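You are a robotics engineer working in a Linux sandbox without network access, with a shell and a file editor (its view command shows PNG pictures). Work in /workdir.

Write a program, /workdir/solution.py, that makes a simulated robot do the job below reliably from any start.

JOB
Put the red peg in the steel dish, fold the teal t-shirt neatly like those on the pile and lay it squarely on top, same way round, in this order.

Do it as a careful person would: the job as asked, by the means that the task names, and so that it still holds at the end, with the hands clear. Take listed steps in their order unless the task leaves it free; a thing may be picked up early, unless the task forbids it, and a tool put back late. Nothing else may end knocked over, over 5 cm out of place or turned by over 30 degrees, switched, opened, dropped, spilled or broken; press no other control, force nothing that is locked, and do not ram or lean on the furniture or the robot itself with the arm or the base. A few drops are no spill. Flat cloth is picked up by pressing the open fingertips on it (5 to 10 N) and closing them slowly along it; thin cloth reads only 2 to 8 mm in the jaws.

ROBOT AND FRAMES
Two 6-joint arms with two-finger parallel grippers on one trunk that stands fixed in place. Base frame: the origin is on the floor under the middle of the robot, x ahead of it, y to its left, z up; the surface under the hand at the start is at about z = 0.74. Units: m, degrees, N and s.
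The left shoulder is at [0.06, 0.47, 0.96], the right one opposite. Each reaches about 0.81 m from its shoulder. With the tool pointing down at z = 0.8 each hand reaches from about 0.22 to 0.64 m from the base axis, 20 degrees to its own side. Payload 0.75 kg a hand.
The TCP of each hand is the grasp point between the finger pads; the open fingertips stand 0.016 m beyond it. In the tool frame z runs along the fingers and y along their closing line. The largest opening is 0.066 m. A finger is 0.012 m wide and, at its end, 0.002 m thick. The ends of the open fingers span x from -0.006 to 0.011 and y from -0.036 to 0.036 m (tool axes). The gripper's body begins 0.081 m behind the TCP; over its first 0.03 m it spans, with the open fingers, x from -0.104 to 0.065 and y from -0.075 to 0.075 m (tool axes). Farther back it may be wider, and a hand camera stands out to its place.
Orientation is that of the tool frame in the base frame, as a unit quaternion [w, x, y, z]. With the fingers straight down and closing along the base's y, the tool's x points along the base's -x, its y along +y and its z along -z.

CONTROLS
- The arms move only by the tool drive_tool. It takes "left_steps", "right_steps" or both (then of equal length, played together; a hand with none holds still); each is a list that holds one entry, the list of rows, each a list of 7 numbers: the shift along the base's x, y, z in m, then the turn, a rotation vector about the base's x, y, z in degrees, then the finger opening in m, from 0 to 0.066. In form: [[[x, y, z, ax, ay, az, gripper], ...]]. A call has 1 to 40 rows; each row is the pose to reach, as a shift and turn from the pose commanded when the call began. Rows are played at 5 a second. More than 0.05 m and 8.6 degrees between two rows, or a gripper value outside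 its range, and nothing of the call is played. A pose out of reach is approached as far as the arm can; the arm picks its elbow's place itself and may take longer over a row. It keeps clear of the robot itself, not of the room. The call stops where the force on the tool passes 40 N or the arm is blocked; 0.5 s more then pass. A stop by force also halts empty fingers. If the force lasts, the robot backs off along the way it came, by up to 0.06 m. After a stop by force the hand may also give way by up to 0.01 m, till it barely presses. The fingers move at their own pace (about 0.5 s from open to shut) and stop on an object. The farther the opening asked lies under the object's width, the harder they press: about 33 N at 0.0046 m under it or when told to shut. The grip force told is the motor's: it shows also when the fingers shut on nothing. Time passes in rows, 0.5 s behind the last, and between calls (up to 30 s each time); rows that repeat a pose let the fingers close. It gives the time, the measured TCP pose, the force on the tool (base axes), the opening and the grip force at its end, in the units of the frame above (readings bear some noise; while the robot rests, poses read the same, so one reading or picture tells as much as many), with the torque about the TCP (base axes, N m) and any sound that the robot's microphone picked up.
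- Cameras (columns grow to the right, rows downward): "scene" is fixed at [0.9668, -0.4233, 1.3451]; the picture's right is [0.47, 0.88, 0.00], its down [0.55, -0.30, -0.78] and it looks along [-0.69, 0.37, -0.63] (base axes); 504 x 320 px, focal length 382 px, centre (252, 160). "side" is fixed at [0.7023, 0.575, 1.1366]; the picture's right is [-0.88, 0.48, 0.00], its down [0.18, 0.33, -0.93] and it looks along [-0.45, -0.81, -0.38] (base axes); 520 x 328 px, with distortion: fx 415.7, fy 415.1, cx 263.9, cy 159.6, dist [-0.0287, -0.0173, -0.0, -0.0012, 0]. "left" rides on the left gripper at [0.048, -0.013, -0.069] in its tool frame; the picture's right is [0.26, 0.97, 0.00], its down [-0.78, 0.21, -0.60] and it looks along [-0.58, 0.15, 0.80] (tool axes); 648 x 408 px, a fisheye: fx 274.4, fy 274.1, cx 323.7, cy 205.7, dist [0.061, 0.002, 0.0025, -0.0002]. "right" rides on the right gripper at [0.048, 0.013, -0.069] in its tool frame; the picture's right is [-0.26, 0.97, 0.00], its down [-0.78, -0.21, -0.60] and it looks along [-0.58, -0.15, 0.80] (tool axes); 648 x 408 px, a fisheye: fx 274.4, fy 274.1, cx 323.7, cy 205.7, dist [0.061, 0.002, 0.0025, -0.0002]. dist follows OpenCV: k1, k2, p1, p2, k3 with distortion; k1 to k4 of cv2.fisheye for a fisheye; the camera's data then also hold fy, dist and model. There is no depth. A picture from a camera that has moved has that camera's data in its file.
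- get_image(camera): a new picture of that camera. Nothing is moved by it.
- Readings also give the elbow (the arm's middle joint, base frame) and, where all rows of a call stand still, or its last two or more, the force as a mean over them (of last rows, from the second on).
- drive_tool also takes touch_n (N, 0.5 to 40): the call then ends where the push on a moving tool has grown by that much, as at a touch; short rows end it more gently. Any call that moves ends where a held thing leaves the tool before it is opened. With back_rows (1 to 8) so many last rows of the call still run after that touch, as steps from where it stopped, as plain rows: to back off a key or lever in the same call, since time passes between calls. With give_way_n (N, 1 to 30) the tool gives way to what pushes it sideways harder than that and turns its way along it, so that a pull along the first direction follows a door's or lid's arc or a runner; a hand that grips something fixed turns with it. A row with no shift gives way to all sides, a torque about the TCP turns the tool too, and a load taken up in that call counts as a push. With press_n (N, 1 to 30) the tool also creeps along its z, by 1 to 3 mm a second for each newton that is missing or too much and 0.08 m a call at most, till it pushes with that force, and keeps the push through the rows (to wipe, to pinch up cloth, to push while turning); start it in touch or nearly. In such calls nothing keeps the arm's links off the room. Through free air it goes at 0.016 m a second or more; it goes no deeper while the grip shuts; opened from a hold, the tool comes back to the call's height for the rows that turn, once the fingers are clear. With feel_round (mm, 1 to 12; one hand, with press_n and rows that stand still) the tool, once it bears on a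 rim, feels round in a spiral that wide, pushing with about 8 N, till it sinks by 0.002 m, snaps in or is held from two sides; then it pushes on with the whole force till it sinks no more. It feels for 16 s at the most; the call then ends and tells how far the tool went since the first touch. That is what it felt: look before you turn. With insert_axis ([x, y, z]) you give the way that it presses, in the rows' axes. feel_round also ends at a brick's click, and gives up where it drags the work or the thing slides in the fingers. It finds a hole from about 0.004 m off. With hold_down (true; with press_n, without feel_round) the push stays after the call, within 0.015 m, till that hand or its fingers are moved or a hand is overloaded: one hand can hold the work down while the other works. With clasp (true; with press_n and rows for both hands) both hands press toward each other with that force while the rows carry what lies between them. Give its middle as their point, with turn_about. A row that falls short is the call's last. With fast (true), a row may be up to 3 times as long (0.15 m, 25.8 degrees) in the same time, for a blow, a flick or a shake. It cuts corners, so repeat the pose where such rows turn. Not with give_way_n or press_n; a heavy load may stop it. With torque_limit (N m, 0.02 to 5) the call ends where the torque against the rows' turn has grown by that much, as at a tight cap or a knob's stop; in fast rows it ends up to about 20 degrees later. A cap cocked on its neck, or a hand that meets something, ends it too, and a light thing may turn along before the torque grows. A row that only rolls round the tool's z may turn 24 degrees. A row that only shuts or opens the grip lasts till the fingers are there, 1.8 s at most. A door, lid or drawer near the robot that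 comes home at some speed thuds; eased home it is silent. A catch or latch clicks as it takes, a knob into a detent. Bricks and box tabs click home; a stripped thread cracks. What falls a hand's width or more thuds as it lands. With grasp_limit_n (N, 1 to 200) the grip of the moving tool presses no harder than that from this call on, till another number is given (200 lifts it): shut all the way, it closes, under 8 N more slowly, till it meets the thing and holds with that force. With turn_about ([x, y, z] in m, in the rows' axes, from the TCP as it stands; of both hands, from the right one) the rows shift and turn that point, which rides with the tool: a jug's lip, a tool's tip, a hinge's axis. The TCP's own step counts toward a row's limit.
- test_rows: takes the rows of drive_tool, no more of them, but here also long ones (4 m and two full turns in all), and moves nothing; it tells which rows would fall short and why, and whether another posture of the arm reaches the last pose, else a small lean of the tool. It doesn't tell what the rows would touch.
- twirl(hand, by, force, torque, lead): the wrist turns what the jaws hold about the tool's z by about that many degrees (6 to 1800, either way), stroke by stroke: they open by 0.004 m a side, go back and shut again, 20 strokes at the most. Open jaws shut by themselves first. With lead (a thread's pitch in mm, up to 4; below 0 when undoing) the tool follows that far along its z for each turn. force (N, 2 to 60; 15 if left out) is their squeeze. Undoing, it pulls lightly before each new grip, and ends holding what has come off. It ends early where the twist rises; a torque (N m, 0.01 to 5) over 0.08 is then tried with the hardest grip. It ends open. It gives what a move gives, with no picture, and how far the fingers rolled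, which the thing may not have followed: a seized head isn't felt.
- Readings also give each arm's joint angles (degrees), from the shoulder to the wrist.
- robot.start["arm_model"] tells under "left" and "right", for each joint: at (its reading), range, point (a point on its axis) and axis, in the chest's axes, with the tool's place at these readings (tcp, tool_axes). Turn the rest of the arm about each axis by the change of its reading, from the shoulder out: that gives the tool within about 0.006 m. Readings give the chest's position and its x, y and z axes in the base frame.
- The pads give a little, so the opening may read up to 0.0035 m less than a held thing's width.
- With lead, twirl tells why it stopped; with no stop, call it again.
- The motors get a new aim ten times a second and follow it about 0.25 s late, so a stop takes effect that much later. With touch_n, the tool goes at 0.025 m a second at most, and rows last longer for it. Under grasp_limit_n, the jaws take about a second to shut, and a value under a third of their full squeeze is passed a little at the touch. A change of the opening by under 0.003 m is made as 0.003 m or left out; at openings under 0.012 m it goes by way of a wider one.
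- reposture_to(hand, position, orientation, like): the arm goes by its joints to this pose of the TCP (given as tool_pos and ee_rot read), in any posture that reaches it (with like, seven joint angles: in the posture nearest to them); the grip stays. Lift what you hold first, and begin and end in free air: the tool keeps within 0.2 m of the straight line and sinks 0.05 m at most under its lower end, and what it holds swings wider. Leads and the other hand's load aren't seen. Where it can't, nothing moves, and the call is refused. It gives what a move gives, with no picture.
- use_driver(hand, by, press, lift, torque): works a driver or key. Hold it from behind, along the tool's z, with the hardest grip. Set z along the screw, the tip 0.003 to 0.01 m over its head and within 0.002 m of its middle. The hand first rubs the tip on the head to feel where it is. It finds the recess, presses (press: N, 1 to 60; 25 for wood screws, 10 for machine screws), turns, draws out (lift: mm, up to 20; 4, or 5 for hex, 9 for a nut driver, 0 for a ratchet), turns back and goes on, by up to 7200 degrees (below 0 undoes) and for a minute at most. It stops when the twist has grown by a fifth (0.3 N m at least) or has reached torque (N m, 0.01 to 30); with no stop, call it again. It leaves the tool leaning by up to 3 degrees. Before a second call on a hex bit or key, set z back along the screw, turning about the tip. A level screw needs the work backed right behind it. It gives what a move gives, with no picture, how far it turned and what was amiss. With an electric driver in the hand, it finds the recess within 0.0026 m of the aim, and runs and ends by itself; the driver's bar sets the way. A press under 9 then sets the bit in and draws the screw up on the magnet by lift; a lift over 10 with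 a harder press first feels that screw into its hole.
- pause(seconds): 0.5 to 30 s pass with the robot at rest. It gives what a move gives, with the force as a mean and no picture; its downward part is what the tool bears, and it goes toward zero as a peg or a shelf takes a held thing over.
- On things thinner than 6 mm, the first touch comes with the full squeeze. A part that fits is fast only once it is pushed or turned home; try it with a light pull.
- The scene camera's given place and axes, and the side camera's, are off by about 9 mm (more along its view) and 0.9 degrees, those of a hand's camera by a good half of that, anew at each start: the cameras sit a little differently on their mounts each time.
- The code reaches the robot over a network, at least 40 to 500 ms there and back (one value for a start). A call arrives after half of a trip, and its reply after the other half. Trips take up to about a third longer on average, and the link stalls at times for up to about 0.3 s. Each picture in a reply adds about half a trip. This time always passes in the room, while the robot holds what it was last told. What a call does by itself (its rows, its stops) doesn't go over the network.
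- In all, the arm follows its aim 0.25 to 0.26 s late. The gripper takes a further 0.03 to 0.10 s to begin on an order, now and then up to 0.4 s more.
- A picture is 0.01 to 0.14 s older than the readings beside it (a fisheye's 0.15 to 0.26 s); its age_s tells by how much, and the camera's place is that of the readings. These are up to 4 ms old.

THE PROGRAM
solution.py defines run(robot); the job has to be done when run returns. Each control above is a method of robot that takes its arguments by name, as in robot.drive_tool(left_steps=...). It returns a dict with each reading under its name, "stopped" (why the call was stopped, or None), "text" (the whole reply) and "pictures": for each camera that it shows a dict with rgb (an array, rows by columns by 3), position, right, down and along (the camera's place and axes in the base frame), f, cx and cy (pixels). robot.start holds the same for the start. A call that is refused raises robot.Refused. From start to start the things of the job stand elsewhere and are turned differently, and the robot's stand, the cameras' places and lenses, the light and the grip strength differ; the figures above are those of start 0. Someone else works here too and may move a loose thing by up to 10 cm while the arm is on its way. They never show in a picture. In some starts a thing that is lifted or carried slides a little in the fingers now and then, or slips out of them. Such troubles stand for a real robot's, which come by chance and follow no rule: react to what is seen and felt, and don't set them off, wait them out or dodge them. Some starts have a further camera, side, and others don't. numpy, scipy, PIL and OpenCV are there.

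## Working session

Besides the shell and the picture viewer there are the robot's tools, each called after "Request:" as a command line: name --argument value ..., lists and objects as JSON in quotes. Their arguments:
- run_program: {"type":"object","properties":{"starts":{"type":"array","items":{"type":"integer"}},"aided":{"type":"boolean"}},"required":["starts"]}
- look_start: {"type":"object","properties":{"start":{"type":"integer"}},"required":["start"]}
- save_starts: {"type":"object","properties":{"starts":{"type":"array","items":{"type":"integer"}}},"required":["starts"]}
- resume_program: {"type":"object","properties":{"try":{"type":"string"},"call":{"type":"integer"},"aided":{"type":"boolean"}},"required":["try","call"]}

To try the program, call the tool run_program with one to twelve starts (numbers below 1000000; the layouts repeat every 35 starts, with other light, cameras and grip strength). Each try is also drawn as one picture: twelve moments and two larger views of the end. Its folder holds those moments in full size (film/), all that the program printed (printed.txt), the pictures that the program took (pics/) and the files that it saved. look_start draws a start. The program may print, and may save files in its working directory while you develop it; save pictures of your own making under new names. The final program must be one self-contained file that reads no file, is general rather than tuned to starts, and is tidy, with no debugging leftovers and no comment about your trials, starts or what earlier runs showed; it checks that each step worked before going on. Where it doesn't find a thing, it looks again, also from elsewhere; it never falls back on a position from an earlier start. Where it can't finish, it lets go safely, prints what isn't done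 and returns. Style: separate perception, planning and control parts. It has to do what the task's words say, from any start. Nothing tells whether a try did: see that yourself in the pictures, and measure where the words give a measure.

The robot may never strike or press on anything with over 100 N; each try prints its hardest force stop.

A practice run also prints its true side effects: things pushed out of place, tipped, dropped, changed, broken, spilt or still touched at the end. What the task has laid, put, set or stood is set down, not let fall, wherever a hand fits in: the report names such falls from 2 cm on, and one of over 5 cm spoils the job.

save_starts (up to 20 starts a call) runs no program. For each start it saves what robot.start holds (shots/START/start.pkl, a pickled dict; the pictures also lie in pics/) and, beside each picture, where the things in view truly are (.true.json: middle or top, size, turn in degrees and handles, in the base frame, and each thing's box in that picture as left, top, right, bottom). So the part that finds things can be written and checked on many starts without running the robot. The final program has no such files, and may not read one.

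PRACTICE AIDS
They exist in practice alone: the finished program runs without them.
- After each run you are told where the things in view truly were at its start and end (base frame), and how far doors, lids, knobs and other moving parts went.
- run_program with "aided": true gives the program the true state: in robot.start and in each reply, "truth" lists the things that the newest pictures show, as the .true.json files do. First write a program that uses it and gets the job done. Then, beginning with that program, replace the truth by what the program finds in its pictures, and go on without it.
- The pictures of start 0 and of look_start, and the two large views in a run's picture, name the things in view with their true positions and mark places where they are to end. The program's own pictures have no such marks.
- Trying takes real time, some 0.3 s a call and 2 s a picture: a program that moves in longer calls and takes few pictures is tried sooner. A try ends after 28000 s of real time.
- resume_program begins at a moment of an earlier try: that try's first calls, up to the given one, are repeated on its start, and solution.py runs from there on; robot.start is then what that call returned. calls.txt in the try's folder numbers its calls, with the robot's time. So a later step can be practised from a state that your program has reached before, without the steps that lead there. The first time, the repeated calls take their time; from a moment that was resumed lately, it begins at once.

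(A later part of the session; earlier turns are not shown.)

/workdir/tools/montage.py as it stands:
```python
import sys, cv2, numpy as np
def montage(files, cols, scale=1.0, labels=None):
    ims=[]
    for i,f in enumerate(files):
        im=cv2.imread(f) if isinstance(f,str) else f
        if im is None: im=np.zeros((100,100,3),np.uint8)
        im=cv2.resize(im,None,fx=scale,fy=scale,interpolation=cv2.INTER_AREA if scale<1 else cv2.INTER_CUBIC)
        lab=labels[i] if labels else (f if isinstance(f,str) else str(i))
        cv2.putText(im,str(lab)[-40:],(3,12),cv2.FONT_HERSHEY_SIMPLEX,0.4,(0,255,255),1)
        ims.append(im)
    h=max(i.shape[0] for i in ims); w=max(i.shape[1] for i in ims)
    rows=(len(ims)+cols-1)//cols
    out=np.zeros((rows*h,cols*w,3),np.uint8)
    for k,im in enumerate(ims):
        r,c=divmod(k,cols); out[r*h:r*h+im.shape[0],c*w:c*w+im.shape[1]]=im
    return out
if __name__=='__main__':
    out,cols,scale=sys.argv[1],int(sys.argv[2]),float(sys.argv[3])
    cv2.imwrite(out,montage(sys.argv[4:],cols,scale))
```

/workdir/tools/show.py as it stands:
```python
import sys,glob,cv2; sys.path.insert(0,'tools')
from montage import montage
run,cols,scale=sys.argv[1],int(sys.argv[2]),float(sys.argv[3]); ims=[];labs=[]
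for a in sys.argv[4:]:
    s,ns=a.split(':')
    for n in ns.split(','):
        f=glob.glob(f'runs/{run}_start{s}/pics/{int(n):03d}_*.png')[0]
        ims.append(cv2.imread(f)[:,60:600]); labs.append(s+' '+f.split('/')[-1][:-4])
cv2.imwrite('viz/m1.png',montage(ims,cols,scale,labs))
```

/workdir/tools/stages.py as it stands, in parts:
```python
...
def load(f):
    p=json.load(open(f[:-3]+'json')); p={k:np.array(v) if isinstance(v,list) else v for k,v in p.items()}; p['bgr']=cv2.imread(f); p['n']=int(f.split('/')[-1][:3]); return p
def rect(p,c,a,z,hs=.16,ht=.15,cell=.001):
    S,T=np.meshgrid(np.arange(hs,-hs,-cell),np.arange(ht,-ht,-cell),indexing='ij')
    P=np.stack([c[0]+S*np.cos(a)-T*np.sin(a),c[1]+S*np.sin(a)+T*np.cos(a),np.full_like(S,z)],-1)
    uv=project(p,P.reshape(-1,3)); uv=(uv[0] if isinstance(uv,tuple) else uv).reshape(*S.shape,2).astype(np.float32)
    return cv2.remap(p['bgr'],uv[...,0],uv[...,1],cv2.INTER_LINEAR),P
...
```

View /workdir/viz/m1.png

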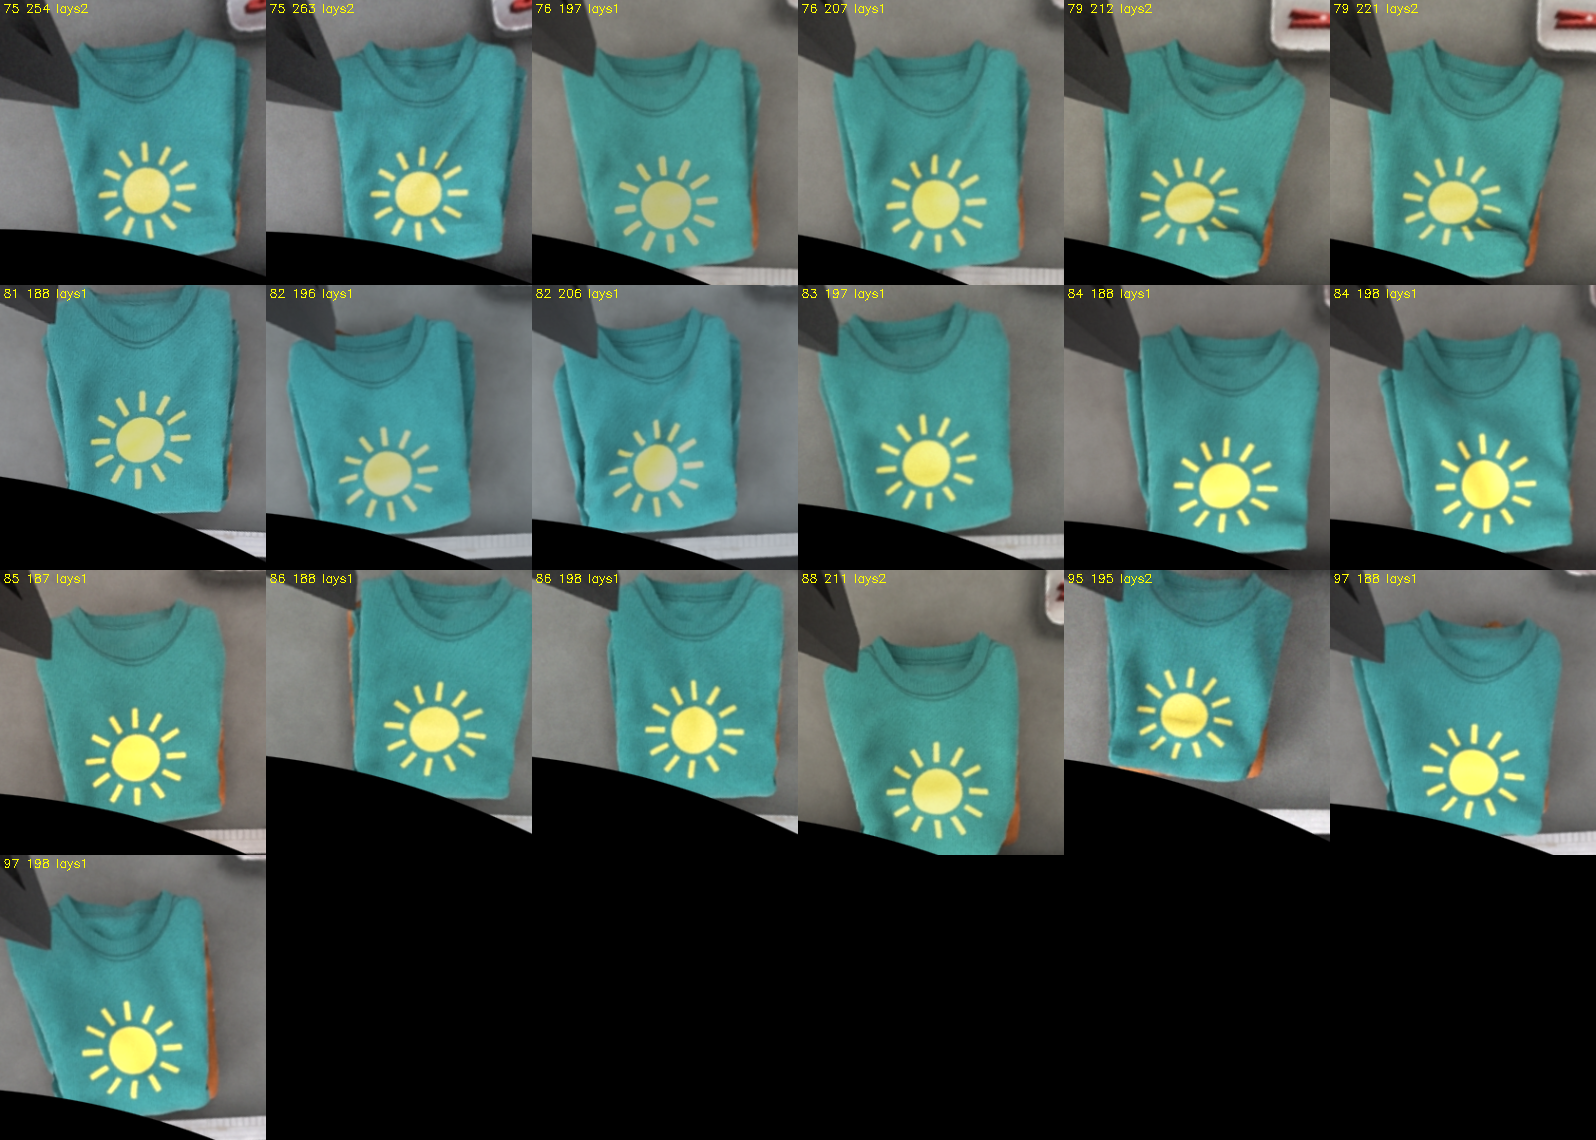

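View /workdir/viz/m2.png

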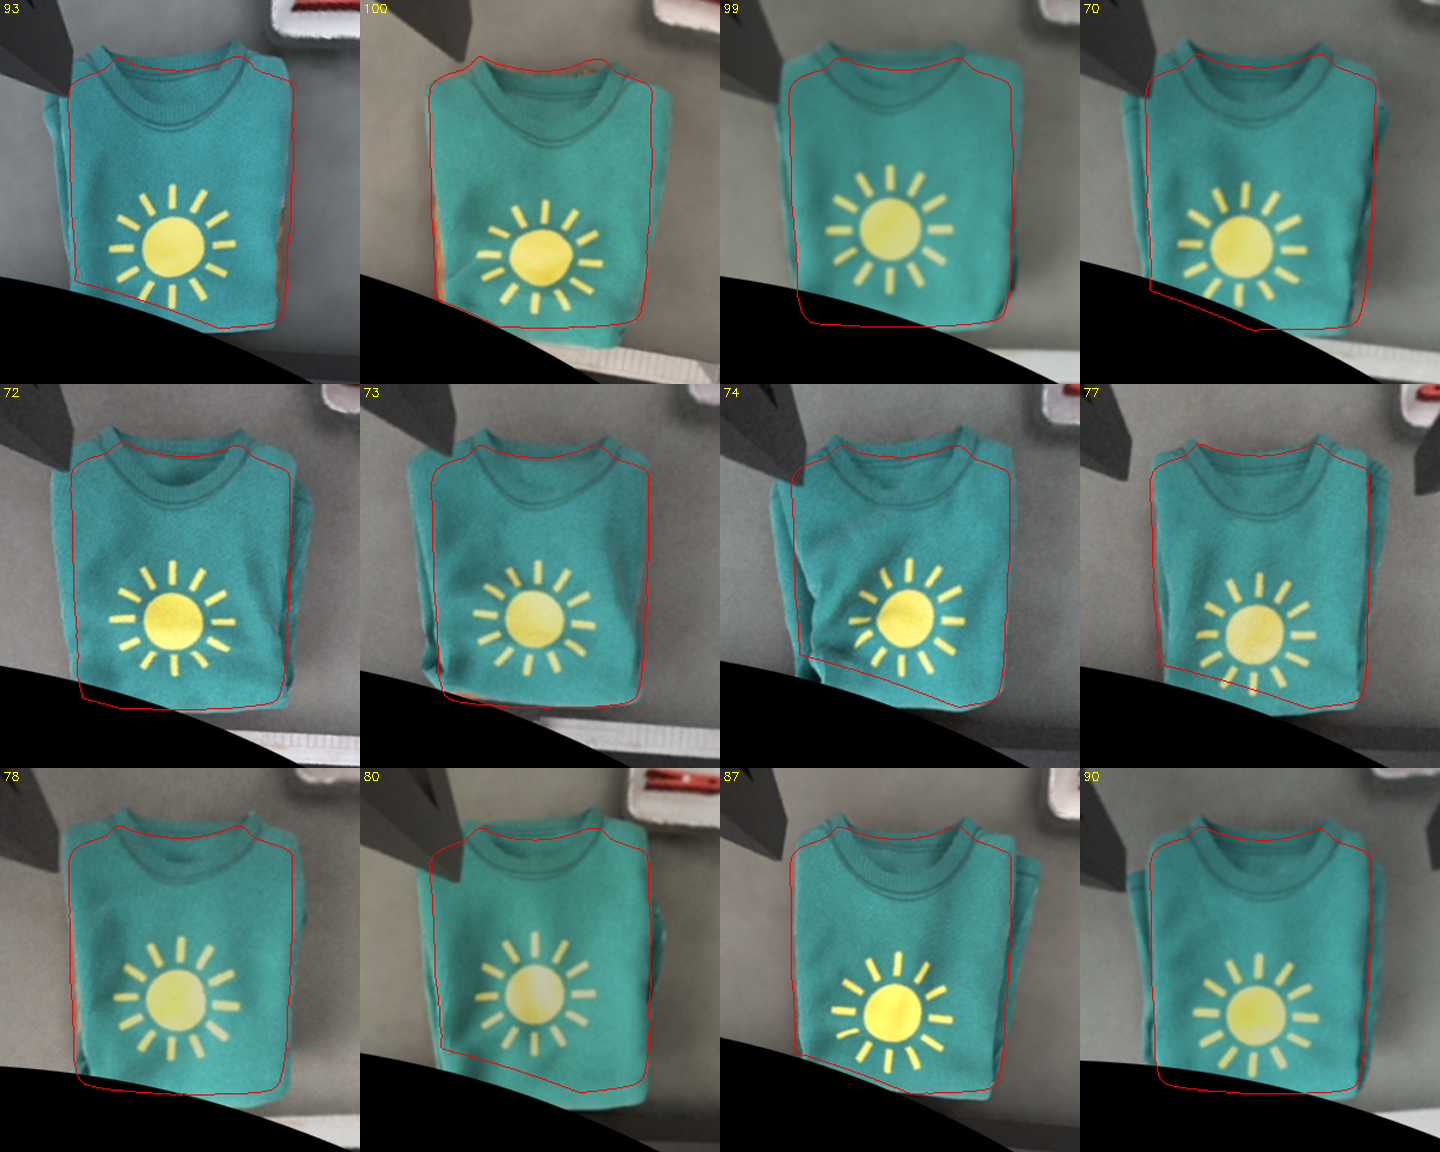

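```bash
cd /workdir && grep -n "INSET\|ALLOWANCE =" src_old30/20_plan.py | head -3; for r in 027 028 029; do for d in runs/${r}_start*; do echo "$(basename $d) $(grep -h 'OVERHANG\|NAPE\|OFF edges' $d/log.txt 2>/dev/null | tr -s ' ' | tr '\n' '|' | cut -c1-260)"; done; done; cat dev/var.py | head -60; cat dev/dbg.py | head -80
```

```text
219:    INSET = (0.014, 0.004)
221:    ALLOWANCE = {"left": (0.021, 0.013), "right": (0.005, 0.013)}
225:        side, halves = SIDE[name], width / 2 - np.array(self.INSET)
027_start36  OVERHANG 0.021 skew -1.0| OVERHANG 0.011 skew 5.2|
027_start62  OVERHANG 0.012 skew -1.0|
027_start64  OVERHANG 0.001 skew -1.0|
028_start47  OVERHANG -0.004 skew -1.0|
028_start51  OVERHANG 0.0 skew -1.0|
028_start65  OVERHANG -0.009 skew -1.0| OVERHANG 0.002 skew -4.8|
029_start1  OVERHANG -0.007 skew -1.0| NAPE [99. 5.] height 0.012| OFF edges [-5. 3. 9. 3. 6. 2.]|
029_start11  OVERHANG 0.018 skew -1.0| OVERHANG 0.01 skew 4.2| NAPE [ 89. -10.] height 0.012| NAPE [98. -2.] height 0.012| OFF edges [-9. 10. 6. 9. 13. 7.]|
029_start12  OVERHANG 0.001 skew -1.0| NAPE [92. 21.] height 0.012| NAPE [97. 8.] height 0.012| OFF edges [-6. 5. 1. -1. 10. -2.]|
029_start13  OVERHANG 0.002 skew -1.0| NAPE [103. -21.] height 0.012| NAPE [102. 1.] height 0.012| OFF edges [ 1. 13. 4. -5. 11. -6.]|
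029_start14  OVERHANG -0.011 skew -1.0| OVERHANG -0.007 skew -5.4| NAPE [105. -6.] height 0.012| OFF edges [ 3. 14. -2. 9. 15. 8.]|
029_start23 
029_start32  OVERHANG -0.006 skew -1.0| NAPE [104. 8.] height 0.012| OFF edges [ 3. 9. 20. 2. 9. 1.]|
029_start36  OVERHANG -0.019 skew -1.0| OVERHANG 0.003 skew -8.0| NAPE [107. -16.] height 0.012| NAPE [103. 5.] height 0.012| OFF edges [ 5. 6. 5. -3. 8. -4.]|
029_start47  OVERHANG -0.004 skew -1.0| NAPE [113. 10.] height 0.012| OFF edges [10. 7. 2. 9. 7. 7.]|
029_start51  OVERHANG 0.0 skew -1.0| NAPE [109. 11.] height 0.012| OFF edges [ 5. 9. 0. -3. 9. -3.]|
029_start6  OVERHANG -0.013 skew -1.0| OVERHANG 0.005 skew -6.1| NAPE [ 93. -10.] height 0.012| OFF edges [-10. -5. 5. 4. -2. 4.]|
029_start65  OVERHANG -0.003 skew -1.0| NAPE [105. 8.] height 0.012| OFF edges [-1. 4. 8. -4. 6. -4.]|
VAR={}
import pickle,time
V={}
LOG=open('log.txt','w')
def log(*a): print(*a,file=LOG,flush=True)
BODY=np.array([[x,y,z] for x,yy in((-0.104,0.04),(-0.03,0.075),(0.065,0.075)) for y in(-yy,yy) for z in(-0.081,-0.111)])
PICS=[]; TAG=['']
def tag(t): TAG[0]=t; log('==',t)
def truth(r,name):
    for t in r.get('truth',[]):
        if t['name']==name: return t
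_cf=Arm.command_for
def cf(s,pose):
    c=_cf(s,pose); q=s.aim_joints; e=np.linalg.norm(s.chain.forward(q)[0]+s.eye.error(s.aim_jacobian)[:3]-pose.tcp)
    if not hasattr(s,'n'): s.n=0
    s.n+=(e>0.006 or abs(q[5])>168)
    if s.n>12: return c
    if e>0.006 or q[1]>67.5 or q[2]<12: log('  UNREACHABLE',s.hand,np.round(pose.tcp,3),round(e,3),q.round())
    if abs(q[4])<15: log('  WRIST',s.hand,np.round(pose.tcp,3),q.round())
    if abs(q[5])>168: log('  ROLL',s.hand,np.round(pose.tcp,3),q.round())
    B=pose.tcp+BODY@pose.axes.T
    if ((B[:,0]<0.162)&(B[:,2]<0.905)).any(): log('  PLATE',s.hand,np.round(pose.tcp,3))
    if B[:,2].min()<0.755: log('  TABLE',s.hand,np.round(pose.tcp,3))
    return c
Arm.command_for=cf
JL=[]; ROWS={}; _rf=Arm.rows_for
def rf(s,poses):
    r=_rf(s,poses); ROWS[s.hand].append(r); return r
Arm.rows_for=rf
_mv=Rig.move; NCALL=[0]
def mv(s,paths,**kw):
    pre={h:tuple(s[h].reading) for h in paths}
    for h in paths: ROWS[h]=[]
    ok=_mv(s,paths,**kw); r=s.reply
    for h in paths:
        a=s[h]; log(f"t={r['clock']:.1f} {h} tip {np.round(a.tip,3)} err {np.round((a.pose.tcp-a.aim.tcp)*1000)} dR {np.round(turn_between(a.aim.axes,a.pose.axes),1)} F {a.force} w {r[h+'_width']}")
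    for h in paths: JL.append((h,kw.get('press_n',0),ok,s[h].joints,s[h].aim_joints,s[h].lag.copy(),s[h].jacobian[2],pre[h],ROWS[h]))
    ex=[l for l in r['text'].split('\n') if l and not l.startswith(('clock','left_','right_','chest','left joints','right joints','stops so far'))and 'stops so far' not in l]
    if ex or not ok: log('  !!',ok,r['stopped'],ex)
    return ok
Rig.move=mv
_vw=Rig.view
def vw(s,hand,reply=None):
    v=_vw(s,hand,reply); PICS.append((TAG[0],hand,v if TAG[0]=='cal' else pack(v))); sh=truth(s.shown,'teal t-shirt')
    if sh and str(sh)!=getattr(s,'lastsh',''): s.lastsh=str(sh); log('  truth',{k:x for k,x in sh.items() if k not in('name','corners','box')})
    return v
Rig.view=vw
def scene(rig):
    r=rig.robot.get_image(camera='scene')
    if 'pictures' in r: PICS.append((TAG[0],'scene',r['pictures']['scene']))
def pack(v):
    if isinstance(v,dict): return v
    p=v.pose; A=v.lens_axes@p.axes.T
    return dict(rgb=v.rgb,position=v.cast(np.zeros(3))[0],right=A[0],down=A[1],along=A[2],f=v.focal[0],fy=v.focal[1],cx=v.centre[0],cy=v.centre[1],dist=v.distortion,model='fisheye',clear=np.packbits(v.clear),
            raw=dict(reading=tuple(v.reading),jacobian=v.jacobian,lens=v.lens,lens_axes=v.lens_axes,values=v.eye.values,mount=v.eye.mount))
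def dump():
    P=pickle.Pickler(open('pics.pkl','wb')); P.fast=True; P.dump([(t,h,pack(v)) for t,h,v in PICS]); del P; pickle.dump(JL,open('joints.pkl','wb'))
def show(g,q=None): log('  SHIRT',g.frame.origin.round(3),round(g.frame.angle,1),{k:np.round(v,3).tolist() for k,v in g.folds.items()},'q',q and round(q,2))
def which(robot):
    return min(STARTS,key=lambda k:np.abs(np.array(STARTS[k])-robot.start['left_tool_pos']).sum())
_run=run
def run(robot):
    import traceback
    try: main(robot)
    except Exception:
        log(traceback.format_exc()); print('EXC',traceback.format_exc().split('\n')[-2])
    finally: dump()
def report(j):
    f=lambda F:F and (F.origin.round(3).tolist(),round(F.angle))
    log('  THINGS peg',f(j.peg),'dish',f(j.dish),'pile',j.pile and (f(j.pile.shirt.middle),np.round([j.pile.shirt.width,j.pile.shirt.folded_length,j.pile.top],3)))
def main(robot):
    V.update(VAR.get(which(robot),{})); log(V); _run(robot)
_rp=reaching_pose
def reaching_pose(hand,spot,height,axes,opening=0.0):
    p=_rp(hand,spot,height,axes,opening); d=np.linalg.norm((p.tcp+p.axes@FINGERTIP)[:2]-spot)
    if d>0.003: log('  UNREACHED',hand,np.round(spot,3),round(height,3),round(d,3))
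    return p
def state(j):
    rig=j.rig; E={t['name']:t for t in rig.shown.get('truth',[]) if 'shirt' in t['name']}
    if 'teal t-shirt' not in E: return
    o=E.get('folded orange t-shirt'); F=Frame(o['centre'],o['yaw']+90) if o else j.pile.shirt.middle; t=E['teal t-shirt']
```

```bash
cd /workdir && python3 tools/show.py 031 4 0.72 75:$(ls runs/031_start75/pics | grep right.png | tail -9 | head -2 | cut -c1-3 | paste -sd,) 79:198,205 88:197,204 95:$(ls runs/031_start95/pics | grep right.png | tail -7 | head -2 | cut -c1-3 | paste -sd,) 97:182 81:182 83:191 85:181
```

```text
Traceback (most recent call last):
  File "/workdir/tools/show.py", line 7, in <module>
    f=glob.glob(f'runs/{run}_start{s}/pics/{int(n):03d}_*.png')[0]
      ~~~~~~~~~~~~~~~~~~~~~~~~~~~~~~~~~~~~~~~~~~~~~~~~~~~~~~~~~^^^
IndexError: list index out of range
```

View /workdir/viz/m1.png

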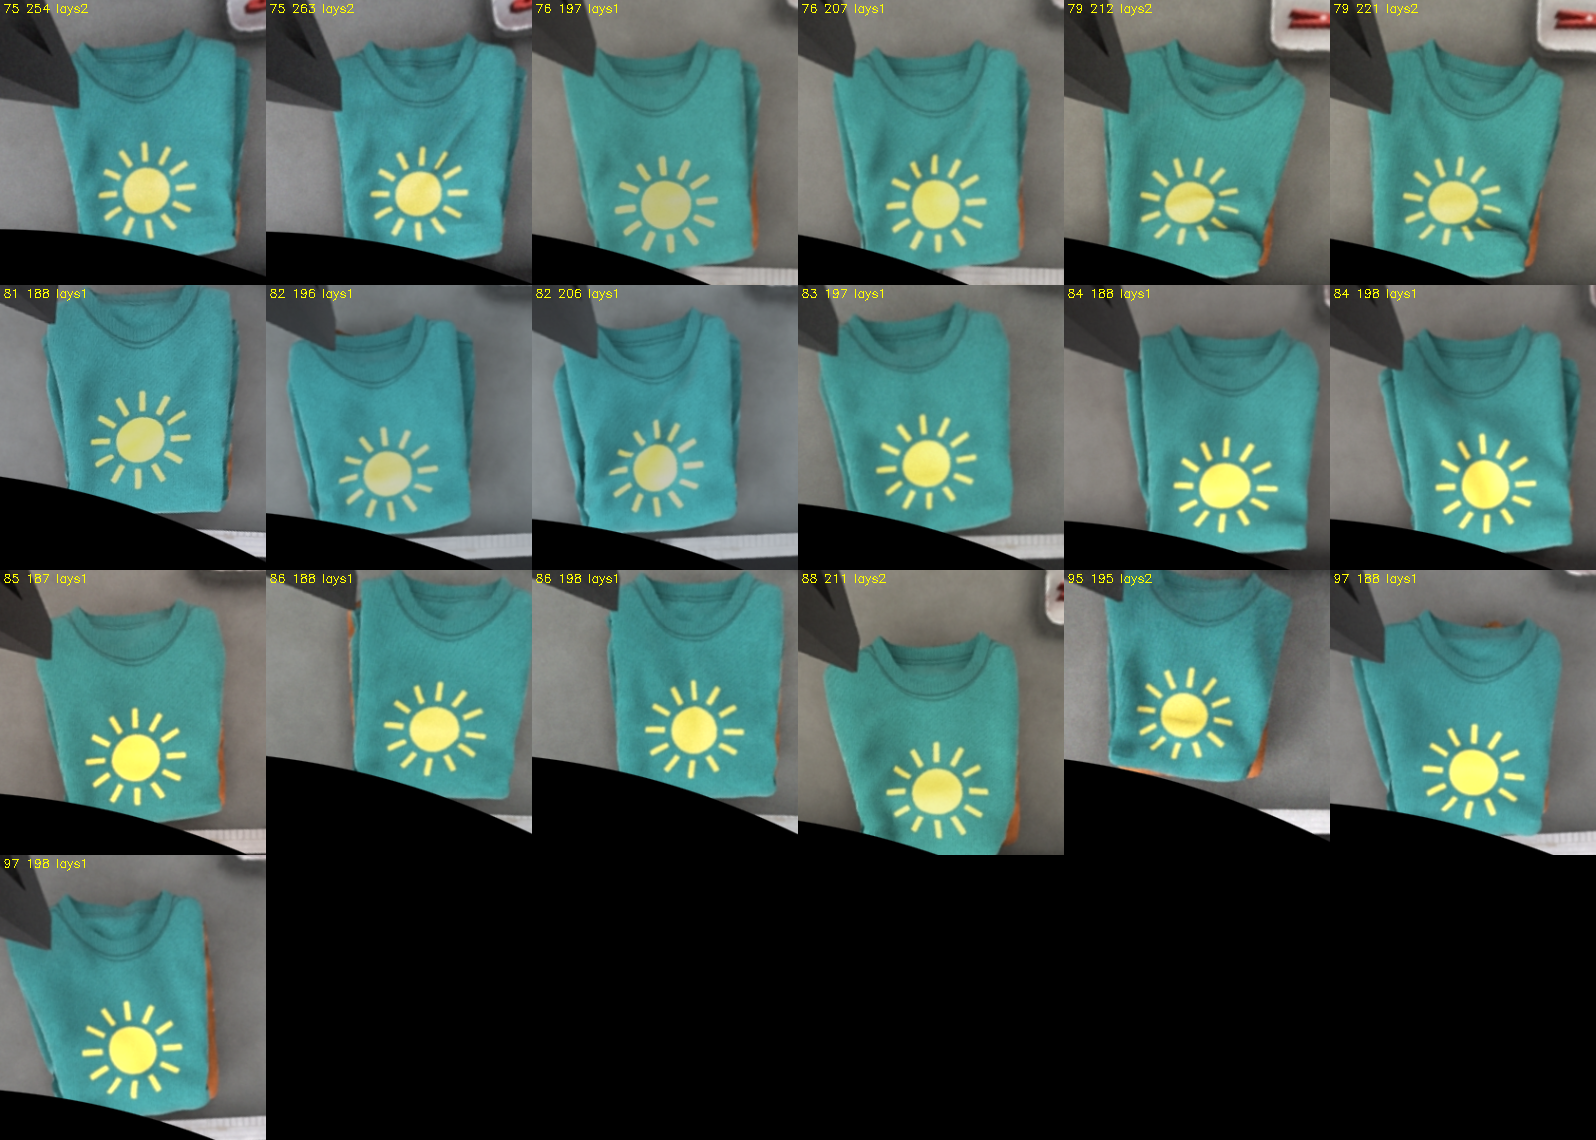

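```bash
cd /workdir && cat > tools/lays.py <<'EOF'
import sys,glob,json,cv2,numpy as np; sys.path.insert(0,'tools')
from stages import *
run,starts=sys.argv[1],sys.argv[2].split(','); ims=[];labs=[]
for s in starts:
    F=[load(f) for f in sorted(glob.glob(f'runs/{run}_start{s}/pics/*_right.png'))[-22:]]
    for p in F:
        if p['position'][2]<0.96 and p['position'][1]<-0.1 and p['position'][0]<0.33:
            im,_=rect(p,(0.33,-0.15),0,0.808,.15,.15); ims.append(im); labs.append(f"{s} {p['n']}")
cv2.imwrite('viz/m1.png',montage(ims,6,0.85,labs))
EOF
python3 tools/lays.py 031 75,79,88,95,76,81,82,83,84,85,86,97; python3 - <<'EOF'
import pickle,sys,cv2; sys.path.insert(0,'/workdir/tools')
from montage import montage
ims=[];labs=[]
for s in (13,36,12):
    A=pickle.load(open(f'/workdir/runs/029_start{s}/pics.pkl','rb'))
    for t,c,p in A:
        if t=='laying': ims.append(cv2.resize(p['rgb'][:,:,::-1],(648,408))); labs.append(f'{s} {c}')
cv2.imwrite('/workdir/viz/m2.png',montage(ims[:9],3,0.75,labs[:9]))
EOF
```

```text
(no output)
```

View /workdir/viz/m1.png

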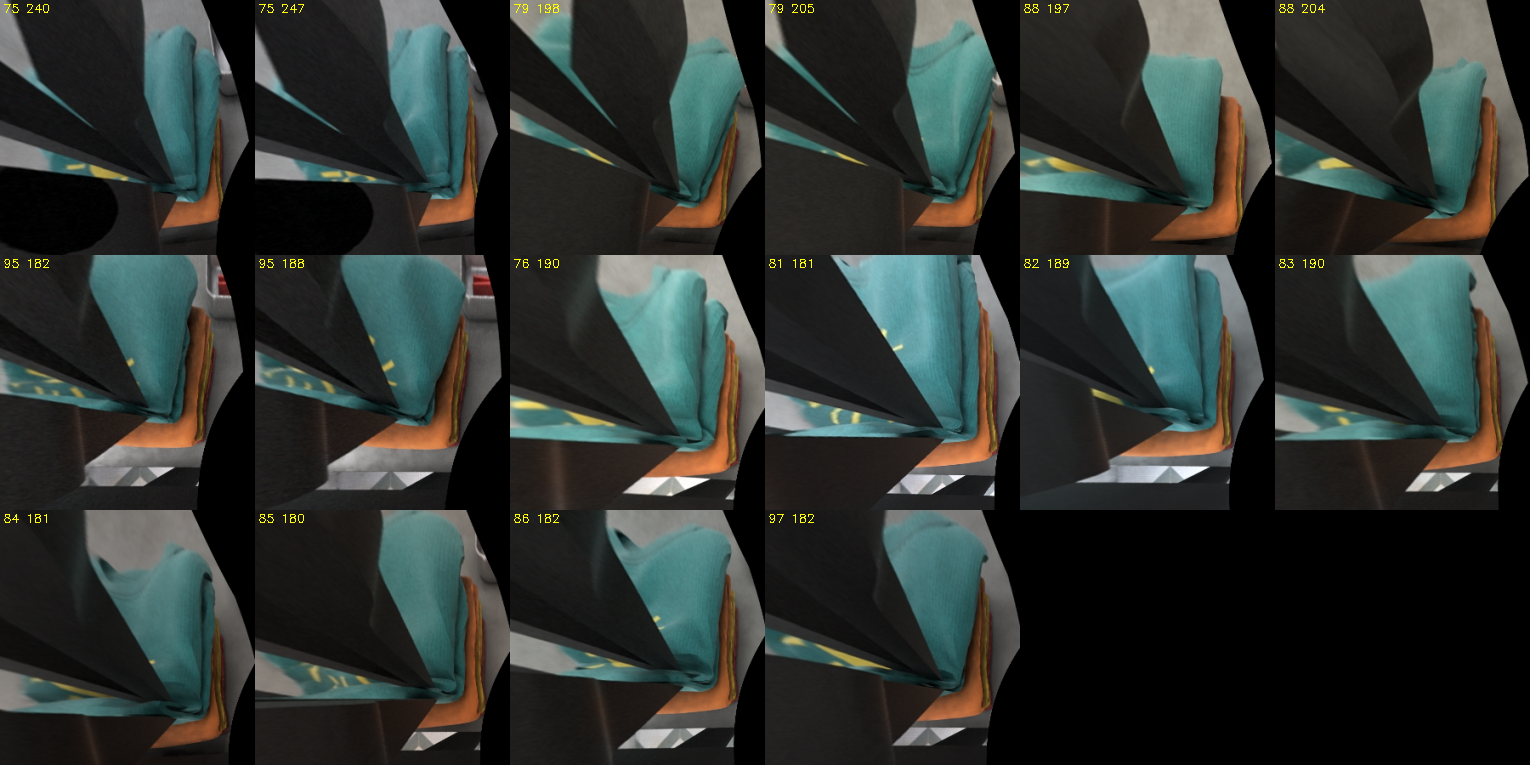

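View /workdir/viz/m2.png

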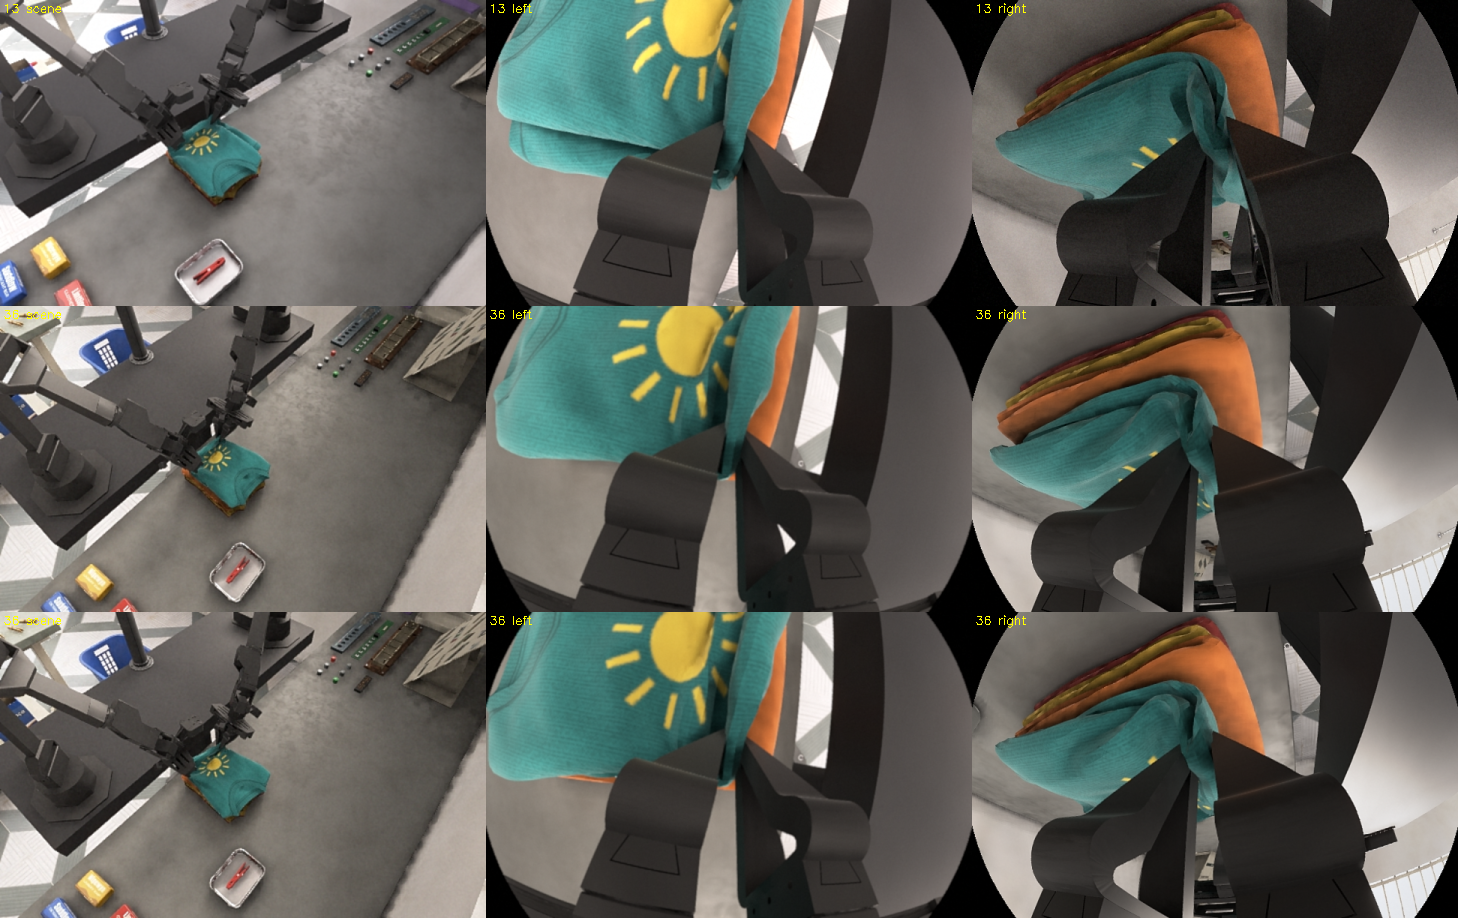

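```bash
cd /workdir; ls tools; grep -n "class View" -A75 src/10_see.py | head -120; grep -n "class Plan" -A62 src/10_see.py; tail -8 dev/dbg.py
```

```text
collartest.py
collartest2.py
corners.py
corners2.py
corners3.py
crop.py
dry.py
dryrec.py
edges.py
endfilm.py
endtab.py
final.sh
fingerfit.py
fingerfit2.py
fitcam.py
geo.py
halfgrip.py
hand.py
kin.py
lastfilm.py
lays.py
laytest.py
load.py
mk.sh
moment.py
montage.py
multi.py
necks.py
onpile.py
perr.py
piletest2.py
pinchres.py
pushes.py
q.py
raw.py
result.py
sag.py
show.py
stages.py
strip.py
stubs.py
t_cal.py
t_cal2.py
t_collar.py
t_half.py
t_peg.py
t_pile.py
t_smoke.py
t_things.py
tab.py
top.py
tt.py
views.py
35:class View:
36-    """One picture of a hand's fisheye camera."""
37-
38-    def __init__(self, picture, reading, jacobian, eye):
39-        self.rgb = picture["rgb"]
40-        self.reading, self.jacobian, self.eye = reading, jacobian, eye
41-        self.focal = np.array([picture["f"], picture.get("fy", picture["f"])])
42-        self.centre = np.array([picture["cx"], picture["cy"]])
43-        self.distortion = np.array(picture["dist"][:4])
44-        self.lens = (np.array(picture["position"]) - reading.tcp) @ reading.axes
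45-        self.lens_axes = np.array([picture[key] for key in ("right", "down", "along")]) @ reading.axes
46-        self.colour = cv2.GaussianBlur(self.rgb.astype(np.float32), (0, 0), 0.8)
47-        self._clear = None
48-
49-    @property
50-    def pose(self):
51-        return nudged(self.reading, self.eye.error(self.jacobian))
52-
53-    def _bend(self, angle):
54-        return 1 + sum(k * angle ** (2 * i + 2) for i, k in enumerate(self.distortion))
55-
56-    def pixels_of_tool(self, points):
57-        ray = (points - self.lens - self.eye.mount) @ self.lens_axes.T
58-        radius = np.maximum(np.linalg.norm(ray[..., :2], axis=-1, keepdims=True), 1e-9)
59-        angle = np.minimum(np.arctan2(radius, ray[..., 2:]), 1.9)
60-        return ray[..., :2] / radius * angle * self._bend(angle) * self.focal + self.centre
61-
62-    def pixels(self, points):
63-        pose = self.pose
64-        return self.pixels_of_tool((points - pose.tcp) @ pose.axes)
65-
66-    def tool_rays(self, pixels):
67-        flat = (pixels - self.centre) / self.focal
68-        bent = np.maximum(np.linalg.norm(flat, axis=-1, keepdims=True), 1e-9)
69-        angle = bent
70-        for _ in range(6):
71-            angle = bent / self._bend(angle)
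72-        return np.concatenate([flat / bent * np.sin(angle), np.cos(angle)], -1) @ self.lens_axes
73-
74-    def cast(self, tool_rays):
75-        """The lens's place and these rays in the base frame."""
76-        pose = self.pose
77-        return pose.tcp + pose.axes @ (self.lens + self.eye.mount), tool_rays @ pose.axes.T
78-
79-    @property
80-    def clear(self):
81-        """Mask of the pixels that show neither the own fingers nor the lens's dark rim."""
82-        if self._clear is None:
83-            hidden = np.zeros(self.rgb.shape[:2], np.uint8)
84-            share = np.linspace(0, 1, 7)[:, None, None, None]
85-            for hull in FINGER_HULLS:
86-                for side in (-1, 1):
87-                    corners = (hull + [0, self.reading.opening / 2, 0]) * [1, side, 1]
88-                    lines = (corners[:, None] * share + corners * (1 - share)).reshape(-1, 3)
89-                    cv2.fillConvexPoly(hidden, cv2.convexHull(self.pixels_of_tool(lines).astype(np.int32)), 1)
90-            rows, columns = np.indices(hidden.shape)
91-            hidden[np.hypot(columns - self.centre[0], rows - self.centre[1]) > 0.48 * hidden.shape[1]] = 1
92-            hidden[[0, -1]] = 1
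93-            self._clear = cv2.dilate(hidden, np.ones((11, 11))) == 0
94-        return self._clear
95-
96-    def teal(self):
97-        red, green, blue = np.moveaxis(self.colour, -1, 0)
98-        return (np.minimum(green, blue) - red) / (green + 12) > 0.2
99-
100-    def red(self):
101-        red, green, blue = np.moveaxis(self.colour, -1, 0)
102-        return (red - np.maximum(green, blue) > 0.26 * (red + 12)) & (green - blue < 0.3 * (red - blue))
103-
104-    def warm(self):
105-        red, _, blue = np.moveaxis(self.colour, -1, 0)
106-        return red - blue > 0.33 * (red + 12)
107-
108-    def stack(self):
109-        """Mask of the pile together with the teal shirt."""
110-        return cv2.morphologyEx((self.warm() | self.teal()).astype(np.uint8), cv2.MORPH_CLOSE, np.ones((9, 9))) > 0
175:class Plan:
176-    """A grid over the table, on which what several views show is put together."""
177-
178-    def __init__(self, frame=Frame((0, 0), 0), s=(0.1, 0.86), t=(-0.7, 0.6), cell=0.004):
179-        self.frame, self.cell = frame, cell
180-        self.local = np.stack(np.meshgrid(np.arange(*s, cell), np.arange(*t, cell), indexing="ij"), -1)
181-        self.points = frame.place(self.local)
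182-
183-    def votes(self, views, masks, z):
184-        """From 1 where all views show their mask to -1 where none does; 0 where unseen."""
185-        total, weight = np.zeros((2, *self.points.shape[:2]))
186-        points = lifted(self.points, z)
187-        for view, mask in zip(views, masks):
188-            hit, seen = view.sample(mask, points)
189-            ray = points - view.cast(np.zeros(3))[0]
190-            share = seen * (np.abs(ray[..., 2]) / np.linalg.norm(ray, axis=-1)) ** 4
191-            total += share * (2.0 * hit - 1)
192-            weight += share
193-        return (total / (weight + 0.01)).astype(np.float32)
194-
195-    def disc(self, radius):
196-        return cv2.getStructuringElement(cv2.MORPH_ELLIPSE, (2 * round(radius / self.cell) + 1,) * 2)
197-
198-    def stamp(self, polygon, angle, line=0.0):
199-        """A polygon, or its edge as a line so wide, drawn round the middle of a kernel that sums to 1."""
200-        half = int((np.linalg.norm(polygon, axis=1).max() + line) / self.cell) + 2
201-        kernel = np.zeros((2 * half + 1,) * 2, np.float32)
202-        corners = Frame((0, 0), angle - self.frame.angle).place(polygon) / self.cell + half
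203-        corners = [np.round(16 * corners[:, ::-1]).astype(np.int32)]
204-        if line:
205-            cv2.polylines(kernel, corners, True, 1, round(line / self.cell), shift=4)
206-        else:
207-            cv2.fillPoly(kernel, corners, 1, shift=4)
208-        return kernel / kernel.sum()
209-
210-    def best(self, scores_at, angles):
211-        """The frame with the highest score among all cells and angles, and that score."""
212-        best = (None, -np.inf)
213-        for angle in angles:
214-            scores = scores_at(angle)
215-            cell = np.unravel_index(scores.argmax(), scores.shape)
216-            if scores[cell] > best[1]:
217-                best = (Frame(self.points[cell], angle), float(scores[cell]))
218-        return best
219-
220-    def best_match(self, votes, polygon, angles):
221-        """The frame in which a polygon covers the votes best."""
222-        middle = (polygon.max(0) + polygon.min(0)) / 2
223-        frame, _ = self.best(lambda angle: mean_under(self.stamp(polygon - middle, angle), votes), angles)
224-        return frame.moved(*-middle)
225-
226-
227-def mean_under(kernel, grid):
228-    return cv2.filter2D(grid, -1, kernel, borderType=cv2.BORDER_CONSTANT)
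229-
230-
231-def plan_round(spot, reach, cell):
232-    return Plan(Frame(spot, 0), (-reach, reach), (-reach, reach), cell)
233-
234-
235-def misses(view, rays, frame, polygon, height=0.0, base=TABLE):
236-    """By about how many pixels rays pass outside the silhouette of a polygon of some height."""
237-    lens, rays = view.cast(rays)
def state(j):
    rig=j.rig; E={t['name']:t for t in rig.shown.get('truth',[]) if 'shirt' in t['name']}
    if 'teal t-shirt' not in E: return
    o=E.get('folded orange t-shirt'); F=Frame(o['centre'],o['yaw']+90) if o else j.pile.shirt.middle; t=E['teal t-shirt']
    F=F if abs(wrap(F.angle-j.pile.shirt.middle.angle))<90 else F.moved(0,0,180)
    f=lambda p:'(%4.0f %4.0f %3.0f)'%(*F.local(p)*1e3,p[2]*1e3-802)
    C=sorted(t['corners'],key=lambda p:bearing(F.local(p)))
    log('  EXP neck',f(t['neck']),'cor',*map(f,C),'top',round(t['top_z']*1e3-802),[(E[k]['centre'][:2],E[k]['yaw']) for k in E if 'teal' not in k and 'yellow' not in k])
```

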